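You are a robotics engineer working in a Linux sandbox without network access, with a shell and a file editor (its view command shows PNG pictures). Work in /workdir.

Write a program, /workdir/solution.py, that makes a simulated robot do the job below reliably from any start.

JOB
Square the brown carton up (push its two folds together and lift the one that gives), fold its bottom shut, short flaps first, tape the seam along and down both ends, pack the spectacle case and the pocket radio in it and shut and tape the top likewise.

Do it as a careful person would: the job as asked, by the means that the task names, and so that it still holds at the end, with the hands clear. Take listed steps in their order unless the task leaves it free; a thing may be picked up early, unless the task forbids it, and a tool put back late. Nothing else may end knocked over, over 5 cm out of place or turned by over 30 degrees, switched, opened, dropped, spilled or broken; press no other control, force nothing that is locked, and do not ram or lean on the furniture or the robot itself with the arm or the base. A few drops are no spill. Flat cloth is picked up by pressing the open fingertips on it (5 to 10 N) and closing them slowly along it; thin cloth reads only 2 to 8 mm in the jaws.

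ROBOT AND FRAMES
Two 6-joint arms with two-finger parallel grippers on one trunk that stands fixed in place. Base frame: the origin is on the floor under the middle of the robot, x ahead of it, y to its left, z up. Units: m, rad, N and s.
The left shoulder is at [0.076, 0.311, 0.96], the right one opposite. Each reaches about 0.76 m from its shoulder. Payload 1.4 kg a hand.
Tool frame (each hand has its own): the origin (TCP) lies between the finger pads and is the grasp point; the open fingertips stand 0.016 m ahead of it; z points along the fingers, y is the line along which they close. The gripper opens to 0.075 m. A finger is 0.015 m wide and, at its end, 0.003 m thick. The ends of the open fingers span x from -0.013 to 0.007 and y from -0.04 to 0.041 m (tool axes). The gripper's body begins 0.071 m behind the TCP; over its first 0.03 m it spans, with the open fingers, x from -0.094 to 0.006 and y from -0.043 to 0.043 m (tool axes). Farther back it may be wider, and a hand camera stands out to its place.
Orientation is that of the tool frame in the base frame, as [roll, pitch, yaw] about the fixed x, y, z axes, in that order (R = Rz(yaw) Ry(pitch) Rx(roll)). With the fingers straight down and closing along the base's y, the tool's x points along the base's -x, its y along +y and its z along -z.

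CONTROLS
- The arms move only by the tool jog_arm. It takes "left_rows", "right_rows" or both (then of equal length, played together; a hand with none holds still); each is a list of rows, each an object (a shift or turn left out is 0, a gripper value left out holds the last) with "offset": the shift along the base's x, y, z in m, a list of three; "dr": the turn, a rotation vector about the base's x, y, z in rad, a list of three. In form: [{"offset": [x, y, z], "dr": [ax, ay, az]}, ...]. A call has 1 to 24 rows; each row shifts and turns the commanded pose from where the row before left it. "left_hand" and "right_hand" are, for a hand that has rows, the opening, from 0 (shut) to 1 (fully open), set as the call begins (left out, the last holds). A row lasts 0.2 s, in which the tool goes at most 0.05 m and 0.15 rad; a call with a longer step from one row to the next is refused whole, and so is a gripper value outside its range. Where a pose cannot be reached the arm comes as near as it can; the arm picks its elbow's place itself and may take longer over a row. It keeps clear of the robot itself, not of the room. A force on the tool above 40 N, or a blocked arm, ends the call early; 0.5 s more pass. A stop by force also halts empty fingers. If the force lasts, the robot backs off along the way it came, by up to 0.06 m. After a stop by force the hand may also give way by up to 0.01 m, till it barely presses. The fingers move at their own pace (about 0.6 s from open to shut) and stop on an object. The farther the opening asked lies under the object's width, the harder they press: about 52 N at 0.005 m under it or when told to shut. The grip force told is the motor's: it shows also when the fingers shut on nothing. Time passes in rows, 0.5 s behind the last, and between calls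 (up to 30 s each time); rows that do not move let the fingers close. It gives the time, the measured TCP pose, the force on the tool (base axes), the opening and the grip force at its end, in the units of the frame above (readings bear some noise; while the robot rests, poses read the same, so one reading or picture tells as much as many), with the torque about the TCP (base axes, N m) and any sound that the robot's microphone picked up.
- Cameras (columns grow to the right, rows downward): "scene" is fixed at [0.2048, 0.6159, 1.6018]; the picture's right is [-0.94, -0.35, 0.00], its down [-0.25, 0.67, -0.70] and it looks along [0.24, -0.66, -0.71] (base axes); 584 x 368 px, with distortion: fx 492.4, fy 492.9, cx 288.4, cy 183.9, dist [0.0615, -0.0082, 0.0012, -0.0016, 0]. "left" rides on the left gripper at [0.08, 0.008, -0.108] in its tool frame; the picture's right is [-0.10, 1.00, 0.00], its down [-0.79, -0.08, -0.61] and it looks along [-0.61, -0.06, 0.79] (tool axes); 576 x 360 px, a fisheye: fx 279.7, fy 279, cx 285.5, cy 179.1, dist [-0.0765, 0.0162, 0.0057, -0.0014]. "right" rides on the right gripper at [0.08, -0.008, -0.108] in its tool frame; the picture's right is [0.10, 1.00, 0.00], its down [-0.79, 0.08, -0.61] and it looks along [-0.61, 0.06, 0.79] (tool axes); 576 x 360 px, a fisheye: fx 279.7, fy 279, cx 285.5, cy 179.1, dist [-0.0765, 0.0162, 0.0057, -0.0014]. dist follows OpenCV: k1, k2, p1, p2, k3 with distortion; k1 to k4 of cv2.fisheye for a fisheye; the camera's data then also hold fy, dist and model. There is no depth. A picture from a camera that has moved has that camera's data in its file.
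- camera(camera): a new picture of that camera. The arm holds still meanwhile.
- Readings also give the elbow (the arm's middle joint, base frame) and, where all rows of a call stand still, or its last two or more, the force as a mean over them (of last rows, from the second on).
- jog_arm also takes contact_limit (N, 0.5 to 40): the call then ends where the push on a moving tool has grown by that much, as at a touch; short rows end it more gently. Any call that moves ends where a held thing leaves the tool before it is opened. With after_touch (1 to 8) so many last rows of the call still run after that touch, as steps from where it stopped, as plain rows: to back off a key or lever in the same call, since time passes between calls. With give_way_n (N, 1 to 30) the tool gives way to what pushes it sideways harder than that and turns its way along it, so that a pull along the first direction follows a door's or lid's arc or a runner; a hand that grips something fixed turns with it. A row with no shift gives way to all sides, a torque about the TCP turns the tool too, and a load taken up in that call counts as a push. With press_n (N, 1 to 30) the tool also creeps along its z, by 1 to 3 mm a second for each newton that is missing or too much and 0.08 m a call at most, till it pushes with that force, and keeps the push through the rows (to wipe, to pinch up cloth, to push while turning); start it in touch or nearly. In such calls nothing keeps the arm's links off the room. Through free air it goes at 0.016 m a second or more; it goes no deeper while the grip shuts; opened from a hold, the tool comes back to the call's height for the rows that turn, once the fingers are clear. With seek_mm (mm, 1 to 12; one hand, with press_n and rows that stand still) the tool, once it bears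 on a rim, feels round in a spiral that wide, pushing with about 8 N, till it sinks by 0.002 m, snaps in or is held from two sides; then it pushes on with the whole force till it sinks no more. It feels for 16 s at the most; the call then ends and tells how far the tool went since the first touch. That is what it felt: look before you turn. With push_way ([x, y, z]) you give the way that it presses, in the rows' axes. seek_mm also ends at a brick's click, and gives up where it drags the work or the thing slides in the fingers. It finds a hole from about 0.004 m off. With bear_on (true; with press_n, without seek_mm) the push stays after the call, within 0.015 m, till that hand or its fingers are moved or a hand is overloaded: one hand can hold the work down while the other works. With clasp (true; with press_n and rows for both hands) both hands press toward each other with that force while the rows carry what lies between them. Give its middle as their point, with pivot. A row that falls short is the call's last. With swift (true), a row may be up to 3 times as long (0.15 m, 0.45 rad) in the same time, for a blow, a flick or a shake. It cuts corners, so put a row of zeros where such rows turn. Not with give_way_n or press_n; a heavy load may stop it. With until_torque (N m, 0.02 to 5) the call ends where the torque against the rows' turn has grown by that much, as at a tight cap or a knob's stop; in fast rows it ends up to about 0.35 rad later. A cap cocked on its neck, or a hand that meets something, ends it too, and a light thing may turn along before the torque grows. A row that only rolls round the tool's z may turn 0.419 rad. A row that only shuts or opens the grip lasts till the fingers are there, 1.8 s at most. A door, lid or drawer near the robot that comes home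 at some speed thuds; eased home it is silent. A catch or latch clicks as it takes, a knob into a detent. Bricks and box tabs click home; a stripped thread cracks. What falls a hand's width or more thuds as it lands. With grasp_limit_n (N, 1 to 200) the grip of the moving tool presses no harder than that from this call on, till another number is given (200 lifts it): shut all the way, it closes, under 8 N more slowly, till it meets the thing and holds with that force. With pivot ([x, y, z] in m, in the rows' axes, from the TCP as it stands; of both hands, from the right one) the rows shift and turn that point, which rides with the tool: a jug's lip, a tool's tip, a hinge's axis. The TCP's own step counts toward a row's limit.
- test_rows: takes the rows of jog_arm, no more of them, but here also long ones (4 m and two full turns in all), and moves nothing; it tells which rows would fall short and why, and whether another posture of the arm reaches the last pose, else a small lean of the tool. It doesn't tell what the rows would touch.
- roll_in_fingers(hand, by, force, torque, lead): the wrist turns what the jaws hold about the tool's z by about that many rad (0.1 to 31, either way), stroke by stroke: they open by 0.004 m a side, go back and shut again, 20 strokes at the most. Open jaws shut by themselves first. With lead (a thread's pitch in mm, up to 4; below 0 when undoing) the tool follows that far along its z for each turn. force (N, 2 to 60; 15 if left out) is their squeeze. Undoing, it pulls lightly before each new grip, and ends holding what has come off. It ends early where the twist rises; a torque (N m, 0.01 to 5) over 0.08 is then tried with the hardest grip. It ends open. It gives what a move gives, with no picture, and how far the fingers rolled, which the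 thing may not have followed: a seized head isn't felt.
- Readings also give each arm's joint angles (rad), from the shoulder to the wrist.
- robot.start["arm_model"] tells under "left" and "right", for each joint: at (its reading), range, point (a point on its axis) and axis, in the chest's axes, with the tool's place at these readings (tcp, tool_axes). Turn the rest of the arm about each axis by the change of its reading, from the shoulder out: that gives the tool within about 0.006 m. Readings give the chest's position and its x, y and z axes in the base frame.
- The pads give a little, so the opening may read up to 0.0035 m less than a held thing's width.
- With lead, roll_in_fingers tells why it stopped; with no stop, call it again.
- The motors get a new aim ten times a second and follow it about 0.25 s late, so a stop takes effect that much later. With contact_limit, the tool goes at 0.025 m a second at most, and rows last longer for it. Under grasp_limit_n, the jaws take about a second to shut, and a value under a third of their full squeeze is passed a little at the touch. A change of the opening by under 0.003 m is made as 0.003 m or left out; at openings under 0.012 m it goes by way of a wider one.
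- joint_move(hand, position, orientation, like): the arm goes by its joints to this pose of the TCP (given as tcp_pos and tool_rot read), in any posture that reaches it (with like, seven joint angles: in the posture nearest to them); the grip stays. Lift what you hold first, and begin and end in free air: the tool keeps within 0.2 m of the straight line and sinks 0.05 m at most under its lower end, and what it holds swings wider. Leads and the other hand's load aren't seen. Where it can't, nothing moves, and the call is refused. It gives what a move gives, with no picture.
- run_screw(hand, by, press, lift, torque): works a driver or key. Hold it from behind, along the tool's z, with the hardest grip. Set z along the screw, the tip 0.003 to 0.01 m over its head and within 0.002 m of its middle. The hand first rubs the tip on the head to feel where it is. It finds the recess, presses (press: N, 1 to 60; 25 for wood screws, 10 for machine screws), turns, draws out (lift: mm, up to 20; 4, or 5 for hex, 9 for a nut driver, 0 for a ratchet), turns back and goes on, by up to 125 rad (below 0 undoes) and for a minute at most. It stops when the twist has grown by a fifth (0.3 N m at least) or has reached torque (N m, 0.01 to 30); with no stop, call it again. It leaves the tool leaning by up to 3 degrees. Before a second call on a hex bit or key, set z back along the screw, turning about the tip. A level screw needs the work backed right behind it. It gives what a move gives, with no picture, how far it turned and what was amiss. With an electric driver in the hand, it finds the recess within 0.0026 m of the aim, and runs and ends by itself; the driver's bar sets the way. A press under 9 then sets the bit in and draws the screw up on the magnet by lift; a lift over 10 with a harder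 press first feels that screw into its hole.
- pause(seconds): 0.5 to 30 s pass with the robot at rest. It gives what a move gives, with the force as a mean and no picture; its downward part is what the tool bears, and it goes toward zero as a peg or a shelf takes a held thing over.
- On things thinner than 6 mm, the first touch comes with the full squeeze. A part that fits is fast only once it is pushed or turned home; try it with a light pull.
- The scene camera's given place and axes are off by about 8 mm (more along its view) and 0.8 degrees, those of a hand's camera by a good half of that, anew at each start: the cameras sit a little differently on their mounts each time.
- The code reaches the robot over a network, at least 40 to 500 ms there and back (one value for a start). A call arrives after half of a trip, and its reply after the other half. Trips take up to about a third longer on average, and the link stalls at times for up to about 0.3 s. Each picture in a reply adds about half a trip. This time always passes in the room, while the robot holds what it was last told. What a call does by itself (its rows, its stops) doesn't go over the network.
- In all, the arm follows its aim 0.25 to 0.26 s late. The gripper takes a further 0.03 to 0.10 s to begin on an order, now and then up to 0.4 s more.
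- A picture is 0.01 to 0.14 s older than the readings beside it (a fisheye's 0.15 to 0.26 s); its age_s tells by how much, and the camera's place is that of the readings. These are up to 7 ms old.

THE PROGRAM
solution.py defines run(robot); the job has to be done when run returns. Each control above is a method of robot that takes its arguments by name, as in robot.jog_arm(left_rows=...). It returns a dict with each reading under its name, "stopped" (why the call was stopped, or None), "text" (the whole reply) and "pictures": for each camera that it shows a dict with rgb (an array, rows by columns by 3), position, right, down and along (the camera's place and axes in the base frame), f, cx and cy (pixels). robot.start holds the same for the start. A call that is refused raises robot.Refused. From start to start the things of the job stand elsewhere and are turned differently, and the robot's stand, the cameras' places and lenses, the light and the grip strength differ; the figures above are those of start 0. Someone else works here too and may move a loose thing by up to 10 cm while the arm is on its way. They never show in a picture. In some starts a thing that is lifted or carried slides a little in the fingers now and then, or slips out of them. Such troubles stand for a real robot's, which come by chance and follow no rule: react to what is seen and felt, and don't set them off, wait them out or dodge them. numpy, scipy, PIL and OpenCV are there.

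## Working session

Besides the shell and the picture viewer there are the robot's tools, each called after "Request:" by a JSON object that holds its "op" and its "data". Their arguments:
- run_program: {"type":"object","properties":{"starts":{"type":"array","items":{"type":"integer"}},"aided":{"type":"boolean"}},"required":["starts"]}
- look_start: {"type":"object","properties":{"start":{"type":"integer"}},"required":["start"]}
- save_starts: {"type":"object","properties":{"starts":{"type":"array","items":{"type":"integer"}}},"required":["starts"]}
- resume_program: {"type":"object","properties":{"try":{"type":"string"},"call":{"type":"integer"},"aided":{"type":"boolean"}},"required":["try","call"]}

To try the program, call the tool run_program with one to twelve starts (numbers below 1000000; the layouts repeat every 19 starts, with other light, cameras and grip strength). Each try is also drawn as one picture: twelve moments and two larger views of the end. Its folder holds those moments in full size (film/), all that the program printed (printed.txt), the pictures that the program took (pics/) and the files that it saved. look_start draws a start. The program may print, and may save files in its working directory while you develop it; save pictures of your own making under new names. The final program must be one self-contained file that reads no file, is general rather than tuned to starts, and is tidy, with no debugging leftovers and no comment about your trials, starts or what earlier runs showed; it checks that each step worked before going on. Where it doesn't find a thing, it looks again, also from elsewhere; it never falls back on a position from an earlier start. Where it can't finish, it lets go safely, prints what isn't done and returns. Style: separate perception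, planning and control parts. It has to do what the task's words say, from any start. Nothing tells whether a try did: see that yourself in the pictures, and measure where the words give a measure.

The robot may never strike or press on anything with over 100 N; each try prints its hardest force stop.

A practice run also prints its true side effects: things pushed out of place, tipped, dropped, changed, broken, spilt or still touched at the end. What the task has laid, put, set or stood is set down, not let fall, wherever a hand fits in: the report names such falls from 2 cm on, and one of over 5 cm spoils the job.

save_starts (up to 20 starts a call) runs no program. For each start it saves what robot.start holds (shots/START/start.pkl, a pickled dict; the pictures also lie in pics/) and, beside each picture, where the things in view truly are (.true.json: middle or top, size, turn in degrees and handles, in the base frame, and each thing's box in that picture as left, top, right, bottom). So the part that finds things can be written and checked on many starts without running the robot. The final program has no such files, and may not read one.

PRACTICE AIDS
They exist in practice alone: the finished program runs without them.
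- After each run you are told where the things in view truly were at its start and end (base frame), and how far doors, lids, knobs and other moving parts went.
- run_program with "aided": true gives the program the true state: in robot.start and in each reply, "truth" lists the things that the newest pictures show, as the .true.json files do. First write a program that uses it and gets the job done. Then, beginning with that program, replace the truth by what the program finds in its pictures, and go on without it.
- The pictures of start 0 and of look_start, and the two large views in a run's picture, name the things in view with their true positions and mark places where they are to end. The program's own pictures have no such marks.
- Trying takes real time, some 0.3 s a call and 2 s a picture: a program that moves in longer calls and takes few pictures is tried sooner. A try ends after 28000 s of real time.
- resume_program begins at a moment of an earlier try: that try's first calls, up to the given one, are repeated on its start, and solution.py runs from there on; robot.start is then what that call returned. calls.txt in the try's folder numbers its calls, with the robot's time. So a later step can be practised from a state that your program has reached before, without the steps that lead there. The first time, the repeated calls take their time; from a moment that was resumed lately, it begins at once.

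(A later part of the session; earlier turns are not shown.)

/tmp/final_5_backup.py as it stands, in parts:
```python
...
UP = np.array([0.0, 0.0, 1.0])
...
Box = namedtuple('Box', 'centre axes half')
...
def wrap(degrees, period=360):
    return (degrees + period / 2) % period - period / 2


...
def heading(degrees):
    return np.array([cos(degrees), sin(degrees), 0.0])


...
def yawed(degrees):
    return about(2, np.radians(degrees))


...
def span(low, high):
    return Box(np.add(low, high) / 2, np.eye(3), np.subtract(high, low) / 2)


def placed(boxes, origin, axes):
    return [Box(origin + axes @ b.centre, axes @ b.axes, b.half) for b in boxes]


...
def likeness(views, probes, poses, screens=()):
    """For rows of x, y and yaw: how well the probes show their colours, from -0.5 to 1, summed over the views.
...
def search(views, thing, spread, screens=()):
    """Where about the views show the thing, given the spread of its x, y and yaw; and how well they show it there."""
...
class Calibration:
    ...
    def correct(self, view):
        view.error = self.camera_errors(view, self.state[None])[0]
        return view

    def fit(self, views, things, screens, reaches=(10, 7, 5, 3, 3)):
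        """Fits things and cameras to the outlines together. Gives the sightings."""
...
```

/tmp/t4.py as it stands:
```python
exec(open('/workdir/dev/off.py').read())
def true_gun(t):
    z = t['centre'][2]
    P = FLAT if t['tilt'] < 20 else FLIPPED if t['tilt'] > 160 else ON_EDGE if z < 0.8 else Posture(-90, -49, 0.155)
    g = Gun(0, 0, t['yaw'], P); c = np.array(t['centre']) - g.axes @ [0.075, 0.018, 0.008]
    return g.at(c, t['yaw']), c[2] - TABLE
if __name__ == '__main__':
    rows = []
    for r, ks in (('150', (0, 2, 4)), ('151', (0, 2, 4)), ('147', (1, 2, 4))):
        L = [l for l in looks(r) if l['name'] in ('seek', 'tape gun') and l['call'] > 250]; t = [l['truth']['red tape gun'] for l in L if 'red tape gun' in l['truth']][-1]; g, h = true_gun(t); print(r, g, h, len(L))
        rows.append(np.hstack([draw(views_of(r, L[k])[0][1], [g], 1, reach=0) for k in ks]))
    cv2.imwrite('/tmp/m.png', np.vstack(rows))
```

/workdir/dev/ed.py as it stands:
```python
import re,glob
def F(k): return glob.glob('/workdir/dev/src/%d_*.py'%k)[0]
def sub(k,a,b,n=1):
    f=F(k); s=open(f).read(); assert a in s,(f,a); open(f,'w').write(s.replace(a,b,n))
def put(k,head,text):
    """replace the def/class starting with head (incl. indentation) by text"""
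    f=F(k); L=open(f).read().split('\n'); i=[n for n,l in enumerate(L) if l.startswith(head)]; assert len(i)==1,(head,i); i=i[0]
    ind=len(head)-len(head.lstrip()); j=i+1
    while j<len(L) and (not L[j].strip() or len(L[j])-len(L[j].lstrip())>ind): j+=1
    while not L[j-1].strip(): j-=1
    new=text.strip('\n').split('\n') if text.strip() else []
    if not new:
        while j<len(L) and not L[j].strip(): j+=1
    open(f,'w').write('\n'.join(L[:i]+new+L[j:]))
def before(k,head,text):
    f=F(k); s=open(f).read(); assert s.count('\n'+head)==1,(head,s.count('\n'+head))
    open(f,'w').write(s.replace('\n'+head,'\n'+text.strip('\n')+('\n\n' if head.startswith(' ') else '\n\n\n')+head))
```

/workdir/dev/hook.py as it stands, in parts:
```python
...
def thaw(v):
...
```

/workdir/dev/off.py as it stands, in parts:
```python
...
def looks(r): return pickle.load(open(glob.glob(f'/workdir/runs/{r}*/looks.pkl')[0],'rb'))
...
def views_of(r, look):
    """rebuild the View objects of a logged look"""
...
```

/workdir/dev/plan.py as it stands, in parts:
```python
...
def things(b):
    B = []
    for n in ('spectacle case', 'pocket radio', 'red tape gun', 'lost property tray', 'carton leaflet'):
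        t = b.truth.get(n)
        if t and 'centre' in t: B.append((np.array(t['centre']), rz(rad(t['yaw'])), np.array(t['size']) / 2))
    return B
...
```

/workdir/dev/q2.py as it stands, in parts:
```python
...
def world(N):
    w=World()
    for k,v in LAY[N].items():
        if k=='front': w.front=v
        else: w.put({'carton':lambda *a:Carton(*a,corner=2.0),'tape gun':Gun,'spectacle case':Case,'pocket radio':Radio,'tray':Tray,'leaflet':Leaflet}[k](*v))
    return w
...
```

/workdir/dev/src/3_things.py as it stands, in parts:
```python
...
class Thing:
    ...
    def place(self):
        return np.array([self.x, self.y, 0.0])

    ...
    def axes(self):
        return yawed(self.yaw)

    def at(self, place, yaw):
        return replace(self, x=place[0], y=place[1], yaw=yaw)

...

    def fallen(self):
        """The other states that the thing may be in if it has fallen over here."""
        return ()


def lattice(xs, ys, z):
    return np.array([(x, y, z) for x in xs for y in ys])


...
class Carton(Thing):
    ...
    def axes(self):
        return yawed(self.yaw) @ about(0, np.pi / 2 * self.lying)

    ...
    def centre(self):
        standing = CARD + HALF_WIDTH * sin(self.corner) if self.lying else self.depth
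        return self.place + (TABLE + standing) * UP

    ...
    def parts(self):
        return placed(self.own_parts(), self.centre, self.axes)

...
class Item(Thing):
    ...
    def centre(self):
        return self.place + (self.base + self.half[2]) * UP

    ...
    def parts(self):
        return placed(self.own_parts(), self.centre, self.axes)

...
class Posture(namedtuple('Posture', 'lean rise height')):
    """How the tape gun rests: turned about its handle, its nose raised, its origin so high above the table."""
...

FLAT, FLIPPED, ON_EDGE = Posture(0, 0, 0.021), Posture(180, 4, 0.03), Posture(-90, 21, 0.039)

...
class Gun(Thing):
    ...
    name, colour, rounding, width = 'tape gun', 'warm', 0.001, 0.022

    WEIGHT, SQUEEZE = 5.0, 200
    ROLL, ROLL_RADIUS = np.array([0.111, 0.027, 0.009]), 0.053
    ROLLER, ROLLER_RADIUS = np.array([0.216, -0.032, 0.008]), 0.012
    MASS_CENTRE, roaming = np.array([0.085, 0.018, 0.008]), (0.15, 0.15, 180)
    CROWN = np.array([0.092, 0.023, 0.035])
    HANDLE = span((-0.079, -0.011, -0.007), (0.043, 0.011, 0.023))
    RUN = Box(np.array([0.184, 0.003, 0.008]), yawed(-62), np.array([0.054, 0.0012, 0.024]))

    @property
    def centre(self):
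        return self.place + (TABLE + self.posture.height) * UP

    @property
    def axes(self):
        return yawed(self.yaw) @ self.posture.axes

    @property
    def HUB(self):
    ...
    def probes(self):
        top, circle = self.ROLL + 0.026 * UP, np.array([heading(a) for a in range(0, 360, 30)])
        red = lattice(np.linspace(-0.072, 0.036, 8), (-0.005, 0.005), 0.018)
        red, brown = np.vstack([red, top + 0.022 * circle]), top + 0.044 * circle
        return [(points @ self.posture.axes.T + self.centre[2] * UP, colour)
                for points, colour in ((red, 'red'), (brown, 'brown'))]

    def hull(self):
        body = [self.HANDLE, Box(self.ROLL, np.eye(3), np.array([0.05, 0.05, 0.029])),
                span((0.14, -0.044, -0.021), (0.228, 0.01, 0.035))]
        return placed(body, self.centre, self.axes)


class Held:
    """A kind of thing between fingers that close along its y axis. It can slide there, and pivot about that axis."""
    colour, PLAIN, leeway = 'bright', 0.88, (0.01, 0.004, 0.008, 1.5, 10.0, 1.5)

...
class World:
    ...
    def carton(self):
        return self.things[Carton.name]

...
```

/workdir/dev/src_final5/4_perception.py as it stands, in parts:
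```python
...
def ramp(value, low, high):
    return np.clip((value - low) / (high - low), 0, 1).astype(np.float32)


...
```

```bash
cd /workdir/dev; cat > /tmp/e.py <<'E'
from ed import *
sub(3, '''    def fallen(self):
        """The other states that the thing may be in if it has fallen over here."""''', '''    def cover(self):
        """Its own parts of another colour, which may hide its outline."""
        return []

    def fallen(self):
        """The other states that the thing may be in if it has fallen over here."""''')
sub(3, '''FLAT, FLIPPED, ON_EDGE = Posture(0, 0, 0.021), Posture(180, 4, 0.03), Posture(-90, 21, 0.039)''',
'''FLAT, FLIPPED = Posture(0, 0, 0.021), Posture(180, 4, 0.03)
ON_EDGE, ON_NOSE = Posture(-90, 21, 0.039), Posture(-90, -49, 0.155)''')
sub(3, '''np.array([0.054, 0.0012, 0.024]))
''', '''np.array([0.054, 0.0012, 0.024]))
    PLATE = [span((0.03, -0.016, -0.021), (0.14, 0.043, -0.018)),
             Box(np.array([0.166, -0.006, -0.0195]), yawed(-38), np.array([0.058, 0.02, 0.0015]))]
''')
sub(3, '''        top, circle = self.ROLL + 0.026 * UP, np.array([heading(a) for a in range(0, 360, 30)])
        red = lattice(np.linspace(-0.072, 0.036, 8), (-0.005, 0.005), 0.018)
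        red, brown = np.vstack([red, top + 0.022 * circle]), top + 0.044 * circle
        return [(points @ self.posture.axes.T + self.centre[2] * UP, colour)
                for points, colour in ((red, 'red'), (brown, 'brown'))]
''', '''        top, circle = self.ROLL + 0.026 * UP, np.array([heading(a) for a in range(0, 360, 30)])
        if self.posture == FLAT:
            handle = lattice(np.linspace(-0.072, 0.036, 8), (-0.005, 0.005), 0.018)
            probes = [(np.vstack([handle, top + 0.022 * circle]), 'red'), (top + 0.044 * circle, 'brown')]
        else:
            handle = lattice(np.linspace(-0.072, 0.018, 8), (-0.005, 0.005), 0.008)
            probes = [(handle, 'red'), (np.vstack([self.ROLL + 0.044 * circle[1:6] + z * UP for z in (-0.02, 0)]), 'warm')]
        return [(points @ self.posture.axes.T + self.centre[2] * UP, colour) for points, colour in probes]

    def cover(self):
        return placed(self.PLATE, self.centre, self.axes)

    def fallen(self):
        return [replace(self, posture=posture) for posture in (FLAT, FLIPPED, ON_EDGE, ON_NOSE)]
''')
E
PYTHONPATH=. python /tmp/e.py; grep -n "fallen()" src/*
cat > /tmp/t7.py <<'E'
exec(open('/tmp/t4.py').read().split("if __name__")[0])
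def run_one(r, l):
    views, cal = views_of(r, l); world = thaw(l['world']); 
    if 'tape gun' not in world.things: return
    g = world.things['tape gun']; screens = world.carton.parts()
    t = l['truth'].get('red tape gun'); 
    print(r, l['name'], l['call'], 'guess', g.place[:2].round(2), 'truth', t and (true_gun(t)[0].place[:2].round(3), t['yaw'], t['tilt'], round(t['centre'][2], 3)))
    for s in g.fallen():
        t0 = time.time(); guess, shown = search(views, s.at([0.6, -0.42], 0), (0.3, 0.33, 180), screens)
        f = cal.fit(views, [guess], screens + guess.cover(), (20, 14, 9, 6, 4, 3))[0]; th = f.thing; P = np.array([[th.x, th.y, th.yaw]])
        print('    ', tuple(s.posture[:2]), 'shown %.2f' % shown, th.place[:2].round(3), round(wrap(th.yaw)), 'agr %.2f doubt %.3f' % (f.agreement, f.doubt), 'like %.2f' % likeness(views, th.probes(), P, screens)[0], 'red', [round(likeness([v], th.probes()[:1], P, screens)[0], 2) for v in views], '%.1fs' % (time.time() - t0))
        for v in views: cal.correct(v)
for r, cs in (('150', (254, 259, 264, 269)), ('151', (259, 264, 269, 274)), ('147', (270, 275, 280)), ('146', (284, 299, 328)), ('148', (301, 321)), ('149', (265, 282))):
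    for l in looks(r):
        if l['call'] in cs: run_one(r, l)
E
python /tmp/t7.py 2>&1 | sed 's/np.float64//g; s/np.float32//g'
```

```text
src/6_control.py:274:        for guesses, spread in ((states, None), (dict.fromkeys([*states, *expected.fallen()]), expected.roaming)):
src/7_skills.py:102:                world.put(thing, *thing.fallen())
src/7_skills.py:446:        self.world.put(replace(there, lean=0.0), *there.fallen())
src/8_job.py:179:            self.world.put(item, *item.fallen())
150 seek 254 guess [ 0.64 -0.32] truth (array([ 0.654, -0.501]), 177.0, 176, 0.762)
     (0, 0) shown 0.84 [ 0.387 -0.137] -38 agr 0.23 doubt 0.007 like 0.62 red [(0.0), (0.0), (0.0)] 0.4s
     (180, 4) shown 2.44 [ 0.644 -0.512] 176 agr 0.74 doubt 0.006 like 2.10 red [(0.82), (0.84), (0.7)] 0.4s
     (-90, 21) shown 1.25 [ 0.391 -0.148] -31 agr 0.46 doubt 0.006 like 1.08 red [(0.0), (0.0), (0.0)] 0.4s
     (-90, -49) shown 1.23 [ 0.472 -0.174] 149 agr 0.33 doubt 0.007 like 1.09 red [(0.0), (0.0), (0.0)] 0.4s
150 seek 259 guess [ 0.64 -0.32] truth (array([ 0.654, -0.501]), 177.0, 176, 0.762)
     (0, 0) shown 0.82 [ 0.507 -0.143] 147 agr 0.48 doubt 0.007 like 0.75 red [(0.0), (0.0), (0.0)] 0.4s
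     (180, 4) shown 2.42 [ 0.642 -0.512] 177 agr 0.67 doubt 0.006 like 2.19 red [(0.82), (0.97), (0.7)] 0.4s
     (-90, 21) shown 2.02 [ 0.631 -0.485] 155 agr 0.32 doubt 0.007 like 1.74 red [(1.0), (0.43), (0.76)] 0.4s
     (-90, -49) shown 1.23 [ 0.467 -0.181] 143 agr 0.41 doubt 0.007 like 0.36 red [(-0.22), (-0.46), (-0.35)] 0.4s
150 seek 264 guess [ 0.64 -0.32] truth (array([ 0.654, -0.501]), 177.0, 176, 0.762)
     (0, 0) shown 0.63 [ 0.417 -0.179] -27 agr 0.27 doubt 0.006 like 0.36 red [(0.0), (-0.27), (0.0)] 0.4s
     (180, 4) shown 2.35 [ 0.641 -0.512] 176 agr 0.70 doubt 0.006 like 2.05 red [(0.85), (0.94), (0.71)] 0.4s
     (-90, 21) shown 2.03 [ 0.624 -0.503] 170 agr 0.27 doubt 0.007 like 1.40 red [(0.75), (0.68), (0.26)] 0.4s
     (-90, -49) shown 1.08 [ 0.463 -0.181] 141 agr 0.46 doubt 0.006 like 0.49 red [(-0.17), (0.0), (-0.32)] 0.4s
150 seek 269 guess [ 0.64 -0.32] truth (array([ 0.654, -0.501]), 177.0, 176, 0.762)
     (0, 0) shown 0.82 [ 0.523 -0.106] 148 agr 0.34 doubt 0.009 like 0.82 red [(0.0), (0.0), (0.0)] 0.4s
     (180, 4) shown 2.45 [ 0.642 -0.51 ] 176 agr 0.72 doubt 0.006 like 2.17 red [(0.86), (0.81), (0.7)] 0.4s
     (-90, 21) shown 2.10 [ 0.629 -0.498] 166 agr 0.29 doubt 0.007 like 1.39 red [(0.91), (0.49), (0.43)] 0.4s
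     (-90, -49) shown 1.20 [ 0.372 -0.096] 53 agr 0.36 doubt 0.007 like 1.00 red [(0.0), (0.0), (0.0)] 0.4s
151 seek 259 guess [ 0.64 -0.27] truth (array([ 0.761, -0.381]), 136.0, 90, 0.784)
     (0, 0) shown 1.14 [ 0.775 -0.365] 98 agr 0.18 doubt 0.008 like 0.96 red [(0.0), (0.2), (0.0)] 0.4s
     (180, 4) shown 1.68 [ 0.802 -0.381] 95 agr 0.27 doubt 0.008 like 1.18 red [(-0.5), (0.99), (0.0)] 0.4s
     (-90, 21) shown 1.71 [ 0.801 -0.342] 141 agr 0.32 doubt 0.007 like 0.98 red [(-0.5), (1.0), (-0.5)] 0.4s
     (-90, -49) shown 1.23 [ 0.391 -0.131] 70 agr 0.17 doubt 0.008 like 0.67 red [(0.0), (-0.5), (0.0)] 0.4s
151 seek 264 guess [ 0.64 -0.27] truth (array([ 0.761, -0.381]), 136.0, 90, 0.784)
     (0, 0) shown 1.13 [ 0.755 -0.382] 125 agr 0.40 doubt 0.008 like 0.75 red [(-0.5), (0.56), (0.0)] 0.4s
     (180, 4) shown 1.70 [ 0.805 -0.375] 103 agr 0.23 doubt 0.008 like 1.23 red [(-0.5), (1.0), (0.0)] 0.4s
     (-90, 21) shown 1.76 [ 0.782 -0.373] 125 agr 0.39 doubt 0.007 like 1.37 red [(-0.5), (1.0), (0.0)] 0.4s
     (-90, -49) shown 1.17 [ 0.464 -0.119] 131 agr 0.14 doubt 0.007 like 1.15 red [(0.0), (0.0), (0.0)] 0.4s
151 seek 269 guess [ 0.64 -0.27] truth (array([ 0.761, -0.381]), 136.0, 90, 0.784)
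     (0, 0) shown 1.40 [ 0.753 -0.377] 126 agr 0.30 doubt 0.007 like 0.72 red [(-0.5), (0.52), (0.0)] 0.4s
     (180, 4) shown 1.65 [ 0.725 -0.272] 53 agr 0.20 doubt 0.008 like 1.01 red [(-0.5), (0.67), (0.0)] 0.4s
     (-90, 21) shown 1.77 [ 0.76 -0.38] 135 agr 0.72 doubt 0.007 like 1.46 red [(-0.5), (1.0), (0.0)] 0.4s
     (-90, -49) shown 1.19 [ 0.4  -0.04] -9 agr 0.32 doubt 0.010 like 0.56 red [(-0.34), (0.0), (-0.5)] 0.4s
151 seek 274 guess [ 0.64 -0.27] truth (array([ 0.761, -0.381]), 136.0, 90, 0.784)
     (0, 0) shown 1.14 [ 0.757 -0.382] 126 agr 0.39 doubt 0.007 like 0.78 red [(-0.5), (0.57), (0.0)] 0.4s
     (180, 4) shown 1.68 [ 0.808 -0.384] 99 agr 0.25 doubt 0.008 like 1.12 red [(-0.5), (0.83), (0.0)] 0.4s
     (-90, 21) shown 1.76 [ 0.763 -0.378] 136 agr 0.75 doubt 0.007 like 1.46 red [(-0.5), (1.0), (0.0)] 0.4s
     (-90, -49) shown 1.16 [ 0.58  -0.106] 120 agr 0.17 doubt 0.007 like 1.01 red [(0.0), (0.0), (0.0)] 0.4s
147 tape gun 270 guess [ 0.64 -0.23] truth (array([ 0.712, -0.332]), 88.0, 90, 0.822)
     (0, 0) shown 0.92 [0.374 0.027] -62 agr 0.14 doubt 0.007 like 0.90 red [(0.0), (0.0), (0.0)] 0.4s
     (180, 4) shown 1.58 [ 0.716 -0.243] 55 agr 0.16 doubt 0.007 like 1.33 red [(0.0), (0.53), (0.0)] 0.4s
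     (-90, 21) shown 1.46 [ 0.842 -0.244] -165 agr 0.29 doubt 0.009 like 0.52 red [(-0.07), (-0.46), (-0.5)] 0.4s
     (-90, -49) shown 2.51 [ 0.714 -0.327] 91 agr 0.56 doubt 0.006 like 2.28 red [(1.0), (0.49), (0.34)] 0.4s
147 tape gun 275 guess [ 0.64 -0.23] truth (array([ 0.712, -0.332]), 88.0, 90, 0.822)
     (0, 0) shown 0.98 [ 0.618 -0.298] 8 agr 0.21 doubt 0.007 like 0.49 red [(0.0), (-0.23), (0.0)] 0.4s
     (180, 4) shown 1.58 [ 0.715 -0.241] 57 agr 0.16 doubt 0.007 like 1.47 red [(0.0), (0.77), (0.0)] 0.4s
     (-90, 21) shown 1.19 [ 0.489 -0.062] 177 agr 0.52 doubt 0.007 like 1.00 red [(0.0), (0.0), (0.0)] 0.4s
     (-90, -49) shown 2.52 [ 0.713 -0.325] 91 agr 0.54 doubt 0.006 like 2.27 red [(1.0), (0.5), (0.32)] 0.4s
147 tape gun 280 guess [ 0.64 -0.23] truth (array([ 0.712, -0.332]), 88.0, 90, 0.822)
     (0, 0) shown 0.94 [ 0.688 -0.309] 50 agr 0.14 doubt 0.008 like 0.24 red [(-0.38), (-0.18), (0.0)] 0.4s
     (180, 4) shown 1.63 [ 0.719 -0.242] 54 agr 0.15 doubt 0.007 like 1.18 red [(0.0), (0.38), (0.0)] 0.4s
     (-90, 21) shown 1.68 [ 0.873 -0.317] 165 agr 0.22 doubt 0.007 like 0.41 red [(-0.5), (-0.09), (-0.5)] 0.4s
     (-90, -49) shown 2.81 [ 0.715 -0.326] 90 agr 0.55 doubt 0.006 like 2.58 red [(1.0), (0.95), (0.37)] 0.4s
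146 tape gun 284 guess [ 0.63 -0.21] truth (array([ 0.665, -0.458]), 58.0, 90, 0.784)
     (0, 0) shown 1.07 [ 0.654 -0.477] 30 agr 0.38 doubt 0.008 like 0.68 red [(0.32), (0.0), (0.16)] 0.4s
     (180, 4) shown 1.85 [ 0.689 -0.466] 40 agr 0.41 doubt 0.007 like 1.81 red [(1.0), (0.0), (1.0)] 0.4s
     (-90, 21) shown 1.69 [ 0.661 -0.466] 55 agr 0.62 doubt 0.007 like 1.48 red [(1.0), (0.0), (0.78)] 0.4s
     (-90, -49) shown 0.90 [ 0.568 -0.319] -37 agr 0.15 doubt 0.008 like 0.59 red [(-0.28), (0.0), (0.76)] 0.4s
146 tape gun 299 guess [ 0.35 -0.11] truth None
     (0, 0) shown 1.65 [ 0.681 -0.459] 23 agr 0.34 doubt 0.007 like 1.29 red [(0.21), (0.22), (0.44)] 0.4s
     (180, 4) shown 2.68 [ 0.688 -0.451] 42 agr 0.28 doubt 0.007 like 2.68 red [(0.81), (0.96), (1.0)] 0.4s
     (-90, 21) shown 2.72 [ 0.662 -0.463] 57 agr 0.47 doubt 0.007 like 2.32 red [(1.0), (0.62), (0.91)] 0.4s
     (-90, -49) shown 1.16 [ 0.571 -0.057] 145 agr 0.59 doubt 0.006 like 0.72 red [(-0.35), (0.0), (-0.25)] 0.4s
146 tape gun 328 guess [ 0.37 -0.09] truth None
     (0, 0) shown 1.74 [ 0.673 -0.465] 36 agr 0.40 doubt 0.007 like 1.50 red [(0.0), (0.81), (0.4)] 0.4s
     (180, 4) shown 2.19 [ 0.709 -0.456] 34 agr 0.36 doubt 0.007 like 2.16 red [(0.0), (1.0), (0.82)] 0.4s
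     (-90, 21) shown 2.41 [ 0.676 -0.459] 58 agr 0.56 doubt 0.007 like 2.15 red [(0.0), (0.62), (1.0)] 0.4s
     (-90, -49) shown 0.77 [ 0.573 -0.052] -11 agr 0.35 doubt 0.007 like 0.62 red [(0.0), (0.0), (-0.24)] 0.4s
148 tape gun 301 guess [ 0.65 -0.27] truth (array([ 0.796, -0.375]), 104.0, 0, 0.764)
     (0, 0) shown 2.03 [ 0.807 -0.376] 104 agr 0.75 doubt 0.006 like 1.96 red [(0.77), (0.98), (0.08)] 0.4s
     (180, 4) shown 2.16 [ 0.818 -0.36 ] 88 agr 0.17 doubt 0.007 like 1.88 red [(0.73), (0.98), (0.0)] 0.4s
     (-90, 21) shown 2.12 [ 0.812 -0.377] 109 agr 0.28 doubt 0.007 like 1.96 red [(0.95), (0.7), (0.0)] 0.4s
     (-90, -49) shown 1.16 [ 0.473 -0.121] 58 agr 0.15 doubt 0.008 like 1.15 red [(0.0), (0.0), (0.0)] 0.4s
148 tape gun 321 guess [ 0.81 -0.38] truth (array([ 0.796, -0.375]), 104.0, 0, 0.764)
     (0, 0) shown 2.73 [ 0.809 -0.382] 104 agr 0.82 doubt 0.006 like 2.70 red [(0.66), (1.0), (0.92)] 0.4s
     (180, 4) shown 2.39 [ 0.798 -0.384] 127 agr 0.49 doubt 0.006 like 2.30 red [(0.21), (0.99), (0.65)] 0.4s
     (-90, 21) shown 2.63 [ 0.812 -0.358] 115 agr 0.38 doubt 0.006 like 2.32 red [(0.24), (1.0), (0.66)] 0.4s
     (-90, -49) shown 1.38 [ 0.707 -0.244] -35 agr 0.33 doubt 0.006 like 0.84 red [(-0.5), (-0.28), (0.28)] 0.4s
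149 tape gun 265 guess [ 0.65 -0.25] truth (array([ 0.815, -0.432]), 108.0, 0, 0.764)
     (0, 0) shown 2.81 [ 0.805 -0.443] 108 agr 0.83 doubt 0.006 like 2.82 red [(0.78), (1.0), (0.96)] 0.4s
     (180, 4) shown 2.91 [ 0.795 -0.452] 127 agr 0.50 doubt 0.007 like 2.80 red [(0.83), (0.99), (0.86)] 0.4s
     (-90, 21) shown 3.00 [ 0.808 -0.435] 128 agr 0.45 doubt 0.007 like 2.38 red [(-0.01), (1.0), (1.0)] 0.4s
     (-90, -49) shown 1.19 [ 0.496 -0.094] 176 agr 0.30 doubt 0.007 like 1.02 red [(0.0), (0.0), (0.0)] 0.4s
149 tape gun 282 guess [ 0.5  -0.52] truth (array([ 0.526, -0.509]), 61.0, 0, 0.764)
     (0, 0) shown 2.09 [ 0.516 -0.518] 61 agr 0.81 doubt 0.006 like 2.06 red [(0.0), (0.66), (1.0)] 0.4s
     (180, 4) shown 1.94 [ 0.513 -0.519] 86 agr 0.43 doubt 0.006 like 1.89 red [(0.0), (0.23), (0.97)] 0.4s
     (-90, 21) shown 2.10 [ 0.519 -0.516] 81 agr 0.42 doubt 0.006 like 1.94 red [(0.0), (0.28), (1.0)] 0.4s
     (-90, -49) shown 1.18 [ 0.525 -0.161] 70 agr 0.31 doubt 0.007 like 1.09 red [(0.0), (0.0), (0.0)] 0.4s
```

```bash
cd /workdir; sed -n 1,150p dev/src/6_control.py; sed -n 1,150p dev/src/5_planning.py
```

```text
# ======================================================================================================================
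# Control
# ======================================================================================================================
class Arms:
    """Drives the soft arms. Their commands lead the aims by what the wanted force, the load and friction take."""
    MOST_BIAS, MOST_LEAD = np.array([0.04, 0.04, 0.04, 0.1, 0.1, 0.1]), 0.115

    def __init__(self, robot, calibration):
        self.robot, self.calibration, self.reading = robot, calibration, robot.start
        self.command = {hand: read_pose(self.reading, hand) for hand in HANDS}
        self.aim = {hand: Aim(*self.pose(hand), at=ZERO) for hand in HANDS}
        self.bias = {hand: np.zeros(6) for hand in HANDS}
        self.load = {hand: None for hand in HANDS}
        self.sounds, self.adrift = '', set()

    def pose(self, hand):
        offsets, shift = self.calibration.offsets(hand)
        tcp, axes = ARMS[hand].pose(read_joints(self.reading, hand) + offsets)
        return tcp + shift, axes

    def point(self, hand, at=TIP):
        tcp, axes = self.pose(hand)
        return tcp + axes @ at

    def joints(self, hand):
        return ARMS[hand].solve(*self.pose(hand))[0]

    def gap(self, hand):
        return self.reading[hand + '_finger_gap']

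    def grips(self, hand, kind):
        """Whether the fingers are as far apart as such a thing is wide, or a little more if it sits askew."""
        return -0.006 < self.gap(hand) - kind.width < 0.2 * kind.width + 0.002

    def shape(self, hand, gap=0.0):
        """Spheres round the hand and what it carries, in the tool frame."""
        return self.load[hand].shape() if self.load[hand] else hand_spheres(max(gap, self.gap(hand)))

    def spheres(self, hand):
        return ARMS[hand].spheres(self.joints(hand), self.shape(hand))

    def held(self, hand):
        return self.load[hand].held(*self.pose(hand))

    def call(self, control, **arguments):
        try:
            reply = getattr(self.robot, control)(**arguments)
        except self.robot.Refused as refusal:
            raise Trouble(f'the robot refused a call: {refusal}') from None
        if 'left_tcp_pos' in reply:
            self.reading = reply
        self.sounds += str(reply.get('heard', ''))
        return reply

    def wait(self, seconds):
        self.call('pause', seconds=seconds)

    def move(self, control, **arguments):
        """A call that moves the arms. If it falls short they sag off their commands, which are then only guessed."""
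        reply = self.call(control, **arguments)
        mishap = reply['stopped'] or '; '.join(f'{key}: {reply[key]}' for key in reply if 'out of reach' in key)
        if mishap:
            self.command, self.adrift = {hand: read_pose(self.reading, hand) for hand in HANDS}, set(HANDS)
            raise Trouble(mishap)

    def set_command(self, hand, command):
        """Sets a hand's command outright; the arm goes there by its joints."""
        self.move('joint_move', hand=hand, position=command[0].tolist(), like=self.reading[hand + '_joint angles'],
                  orientation=Rotation.from_matrix(command[1]).as_euler('xyz').tolist())
        self.command[hand] = command
        self.adrift.discard(hand)

    def anchor(self, hand):
        """Replaces a command that is only guessed by the one that holds the hand at its aim, if the robot will."""
        if hand in self.adrift:
            with suppress(Trouble):
                self.set_command(hand, self.lead(hand, self.aim[hand]))

    def jog(self, rows, **options):
        """Plays rows for the hands. At their end a mere load can make an arm count as blocked; that is undone."""
        wanted = dict(self.command)
        for hand in rows:
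            for row in rows[hand]:
                wanted[hand] = wanted[hand][0] + row['offset'], turned(np.array(row['dr'])) @ wanted[hand][1]
        try:
            self.move('jog_arm', **{hand + '_rows': rows[hand] for hand in rows}, **options)
        except Trouble as stop:
            sagging = [hand for hand in rows
                       if self.load[hand] and f'row {len(rows[hand])} ({hand} hand): the arm was blocked' in str(stop)]
            if not sagging:
                raise
            self.set_command(sagging[0], wanted[sagging[0]])
            self.follow({OTHER[sagging[0]]: [wanted[OTHER[sagging[0]]]]}, 0.01)
        self.command = wanted

    def follow(self, paths, step, **options):
        """Takes the commands of the hands through their lists of poses, in rows of at most `step`."""
        rows = {hand: [] for hand in paths}
        last = {hand: self.command[hand] for hand in paths}
        for poses in zip(*paths.values()):
            moves = [(to[0] - at[0], turn_between(at[1], to[1])) for at, to in zip(last.values(), poses)]
            count = int(max(max(norm(shift) / step, norm(turn) / 0.145) for shift, turn in moves)) + 1
            for hand, (shift, turn) in zip(paths, moves):
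                rows[hand] += [{'offset': (shift / count).tolist(), 'dr': (turn / count).tolist()}] * count
            last = dict(zip(paths, poses))
        for first in range(0, max(map(len, rows.values())), 24):
            self.jog({hand: rows[hand][first:first + 24] for hand in rows}, **options)

    def lead(self, hand, aim):
        """The command that brings the tool to an aim."""
        arm, load = ARMS[hand], self.load[hand]
        offsets, shift = self.calibration.offsets(hand)
        q = arm.solve(*aim.moved(-shift).pose())[0]
        ahead = self.bias[hand] - offsets + arm.lead(q, aim.at, aim.bearable(hand, self.MOST_LEAD).force)
        if load:
            ahead = ahead + arm.lead(q, load.in_tool(load.kind.MASS_CENTRE), load.kind.WEIGHT * UP)
        return arm.pose(np.clip(q + ahead, arm.LOW + 0.01, arm.HIGH - 0.01))

    def send(self, aims, step=0.02, **options):
        """Moves each hand through its list of aims. Gives how far each is off its last aim."""
        self.aim.update({hand: path[-1] for hand, path in aims.items()})
        self.follow({hand: [self.lead(hand, aim) for aim in path] for hand, path in aims.items()}, step, **options)
        return {hand: self.point(hand, path[-1].at) - path[-1].point for hand, path in aims.items()}

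    def learn(self, hand, excused=ZERO):
        """Takes most of the hand's error into its commands, but for the part that is due to what it touches."""
        wanted = ARMS[hand].solve(*self.aim[hand].moved(excused).pose())[0]
        self.bias[hand] = np.clip(self.bias[hand] + 0.7 * (wanted - self.joints(hand)), -self.MOST_BIAS, self.MOST_BIAS)

    def sweep(self, aims_at, values, step=0.02):
        """Moves the hands through the aims that a function gives them for each of the values."""
        stations = [aims_at(value) for value in values]
        return self.send({hand: [aims[hand] for aims in stations] for hand in stations[0]}, step)

    def track(self, aims_at, values, step=0.02, feel=ZERO):
        """Sweeps and learns; in the direction `feel` the hands' places are left to what they touch."""
        errors = self.sweep(aims_at, values, step)
        for hand, error in errors.items():
            self.learn(hand, feel * (error @ feel))
        return errors

    def reach(self, aims, step=0.02, within=0.003):
        """Goes straight to one aim for each hand, in free air, and trims."""
        for _ in range(3):
            errors = self.track(lambda _: aims, range(2), step)
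            if max(norm(error) for error in errors.values()) < within:
                break

    def grip(self, hand, gap, rows=5, **options):
        self.follow({hand: [self.command[hand]] * rows}, 0.01, **{hand + '_hand': gap / OPEN}, **options)
# ======================================================================================================================
# Planning
# ======================================================================================================================
FEASIBLE = 0.15


@dataclass(frozen=True, eq=False)
class Aim:
    """The tool's point `at` (in its own frame) is to be at `point`, pushing with `force`."""
    point: np.ndarray
    axes: np.ndarray
    force: np.ndarray = field(default_factory=ZERO.copy)
    at: np.ndarray = field(default_factory=TIP.copy)

    def pose(self):
        return self.point - self.axes @ self.at, self.axes

    def moved(self, shift, force=ZERO):
        return Aim(self.point + shift, self.axes, force, self.at)

    def bearable(self, hand, most):
        """The aim with no more force than a command that leads by `most` gives; a longer lead counts as a block."""
        arm = ARMS[hand]
        q = arm.solve(*self.pose())[0]
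        lead = norm(arm.pose(q + arm.lead(q, self.at, self.force))[0] - arm.pose(q)[0])
        return self.moved(ZERO, self.force * most / max(lead, most))


def poses_of(aims):
    return tuple(map(np.array, zip(*(aim.pose() for aim in aims))))


def room(spheres, boxes, other=None):
    """The free distance round each sphere: to the table, the robot's body, the boxes and the other arm's spheres."""
    centres = spheres[..., :3]
    free = np.minimum(centres[..., 2] - TABLE, box_distance(centres, boxes + BODY))
    if other is not None:
        free = np.minimum(free, sphere_distance(centres, other) - np.minimum(1.5 * spheres[..., 3], 0.025))
    return free - spheres[..., 3]


def route(arm, start, goal, shape, boxes, other):
    """Joint angles to pass through on the way to the goal, or None. Near its ends the way may be as tight as they."""
    levers = np.array([0.45, 0.45, 0.35, 0.2, 0.2, 0.08])
    steps = np.linspace(0, 1, 17)[:, None]
    rng = np.random.default_rng(0)

    def far(a, b):
        return norm((a - b) * levers)

    def free(q):
        return room(arm.spheres(q, shape), boxes, other).min(-1)

    at_start, at_goal = free(start) - 0.002, free(goal) - 0.002

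    def clear(q):
        need = np.minimum(0.03, np.minimum(at_start + 0.15 * far(q, start), at_goal + 0.15 * far(q, goal)))
        return (free(q) >= need) & (arm.solve(*arm.pose(q))[1] > 0)

    def joined(a, b):
        return clear(a[..., None, :] + (b - a)[..., None, :] * steps[1:-1]).all(-1)

    if joined(start, goal):
        return [goal]
    firsts = seconds = np.empty((0, 6))
    for spread in (0.2, 0.35, 0.5, 0.6, 0.8, 0.8):
        vias = start + (goal - start) * rng.random((200, 1)) + spread * rng.normal(size=(200, 6))
        vias = np.clip(vias, arm.LOW + 0.1, arm.HIGH - 0.1)
        vias = vias[clear(vias)]
        out, home = joined(start, vias), joined(goal, vias)
        if (out & home).any():
            vias = vias[out & home]
            return [vias[np.argmin(far(vias, start) + far(vias, goal))], goal]
        firsts, seconds = np.vstack([firsts, vias[out]]), np.vstack([seconds, vias[home]])
        if len(firsts) and len(seconds):
            length = far(firsts, start)[:, None] + far(firsts[:, None], seconds) + far(seconds, goal)
            i, j = np.unravel_index(np.argsort(length, axis=None)[:120], length.shape)
            good = np.flatnonzero(joined(firsts[i], seconds[j]))
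            if len(good):
                return [firsts[i[good[0]]], seconds[j[good[0]]], goal]
    return None


def way_out(hand, tcp, axes, shape, boxes, other):
    """The shift that gets a hand clear of what it touches: back along its fingers and up, unless that is barred."""
    arm, liked = ARMS[hand], unit(0.7 * UP - axes[:, 2])

    def score(ways):
        q, margin = arm.solve(tcp + unit(ways)[:, None] * np.array([[0.015], [0.035], [0.06]]), axes)
        free = np.minimum(room(arm.spheres(q, shape), boxes, other).min(-1), 0.025)
        return free.mean(-1) / 0.01 + np.minimum(10 * margin.min(-1), 1) + unit(ways) @ liked

    return 0.06 * unit(maximise(score, liked, [0.6] * 3, 48, 4)[1])


def viewpoint(hand, target, wanted, boxes, other):
    """An aim from which the hand's camera has the target in the free part of its picture, near the wanted place."""
    arm, place, shape = ARMS[hand], camera_mount(hand)[0], hand_spheres(OPEN)

    def poses(p):
        eye = wanted + p[:, :3]
        facing = frame(target - eye, unit(arm.base - target) * [1, 1, 0] - 0.5 * UP)
        axes = facing @ about(2, p[:, 3]) @ about(1, 0.3 + p[:, 4])
        return eye - axes @ place, axes

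    def score(p):
        q, margin = arm.solve(*poses(p))
        free = room(arm.spheres(q, shape), boxes, other).min(-1)
        off = 2 * norm(p[:, :3]) + 0.05 * np.abs(p[:, 3]) + 6 * p[:, 4] ** 2
        return np.minimum(margin / 0.1, 2) + np.minimum(free / 0.045, 1) - off

    tcp, axes = poses(maximise(score, np.zeros(5), [0.05, 0.05, 0.05, 0.5, 0.06])[1][None])
    return Aim(tcp[0], axes[0], at=ZERO)


def ease(hand, tcp, axes, scenes, shape, other=None):
    """How easily a hand takes a row of poses, each among its own boxes: 1 is ample, below 0 it cannot."""
    q, margin = ARMS[hand].solve(tcp, axes)
    spheres = ARMS[hand].spheres(q, shape)
    free = np.stack([room(spheres[..., k, :, :], boxes, other) for k, boxes in enumerate(scenes)], -2)
    from_tips = np.r_[norm((shape[:, :3] - TIP) * [1, 0, 1]), np.ones(len(Arm.LINK_RADII))]
    return np.minimum(np.minimum(margin / 0.35, (free / np.minimum(0.25 * from_tips, 0.02)).min(-1)), 1.2)


def overall(eases):
    return eases.min(-1) + 0.1 * eases.mean(-1)


ATTITUDES = np.array([tool(yaw, tilt, roll) for yaw in range(0, 360, 20) for tilt in (10, 28, 46, 64, 80)
                      for roll in range(0, 360, 30)])


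def purchase(axes, ways):
    """How well shut fingertips hold on surfaces in these directions: 1 with a flank, below 0 with their smooth end."""
    flank, end = ((ways * axes[..., k]).sum(-1) for k in (1, 2))
    return (np.degrees(np.arctan2(np.abs(flank), end)) - 33) / 10


def attitude(hand, points, shares, scenes, other=None, tilt=90, ways=None, spin=ZERO):
    """The easiest axes for a shut hand whose tip goes through the points, as a function of the share of the way.

    The fingers are at most `tilt` from pointing down and, if they can, keep a hold on surfaces in the directions
    `ways`. On its way the hand turns by about the rotation vector `spin`. Also gives how easy it is.
    """
    points, shape = np.array(points), hand_spheres(0)

    def rate(axes):
        eases = ease(hand, points - axes @ TIP, axes, scenes, shape, other)
        easy = overall(eases - 3 * np.maximum(cos(tilt) + axes[..., 2, 2], 0))
        return easy if ways is None else easy + np.clip(np.minimum(purchase(axes, ways).min(-1), 2 * easy), 0, 1)
```

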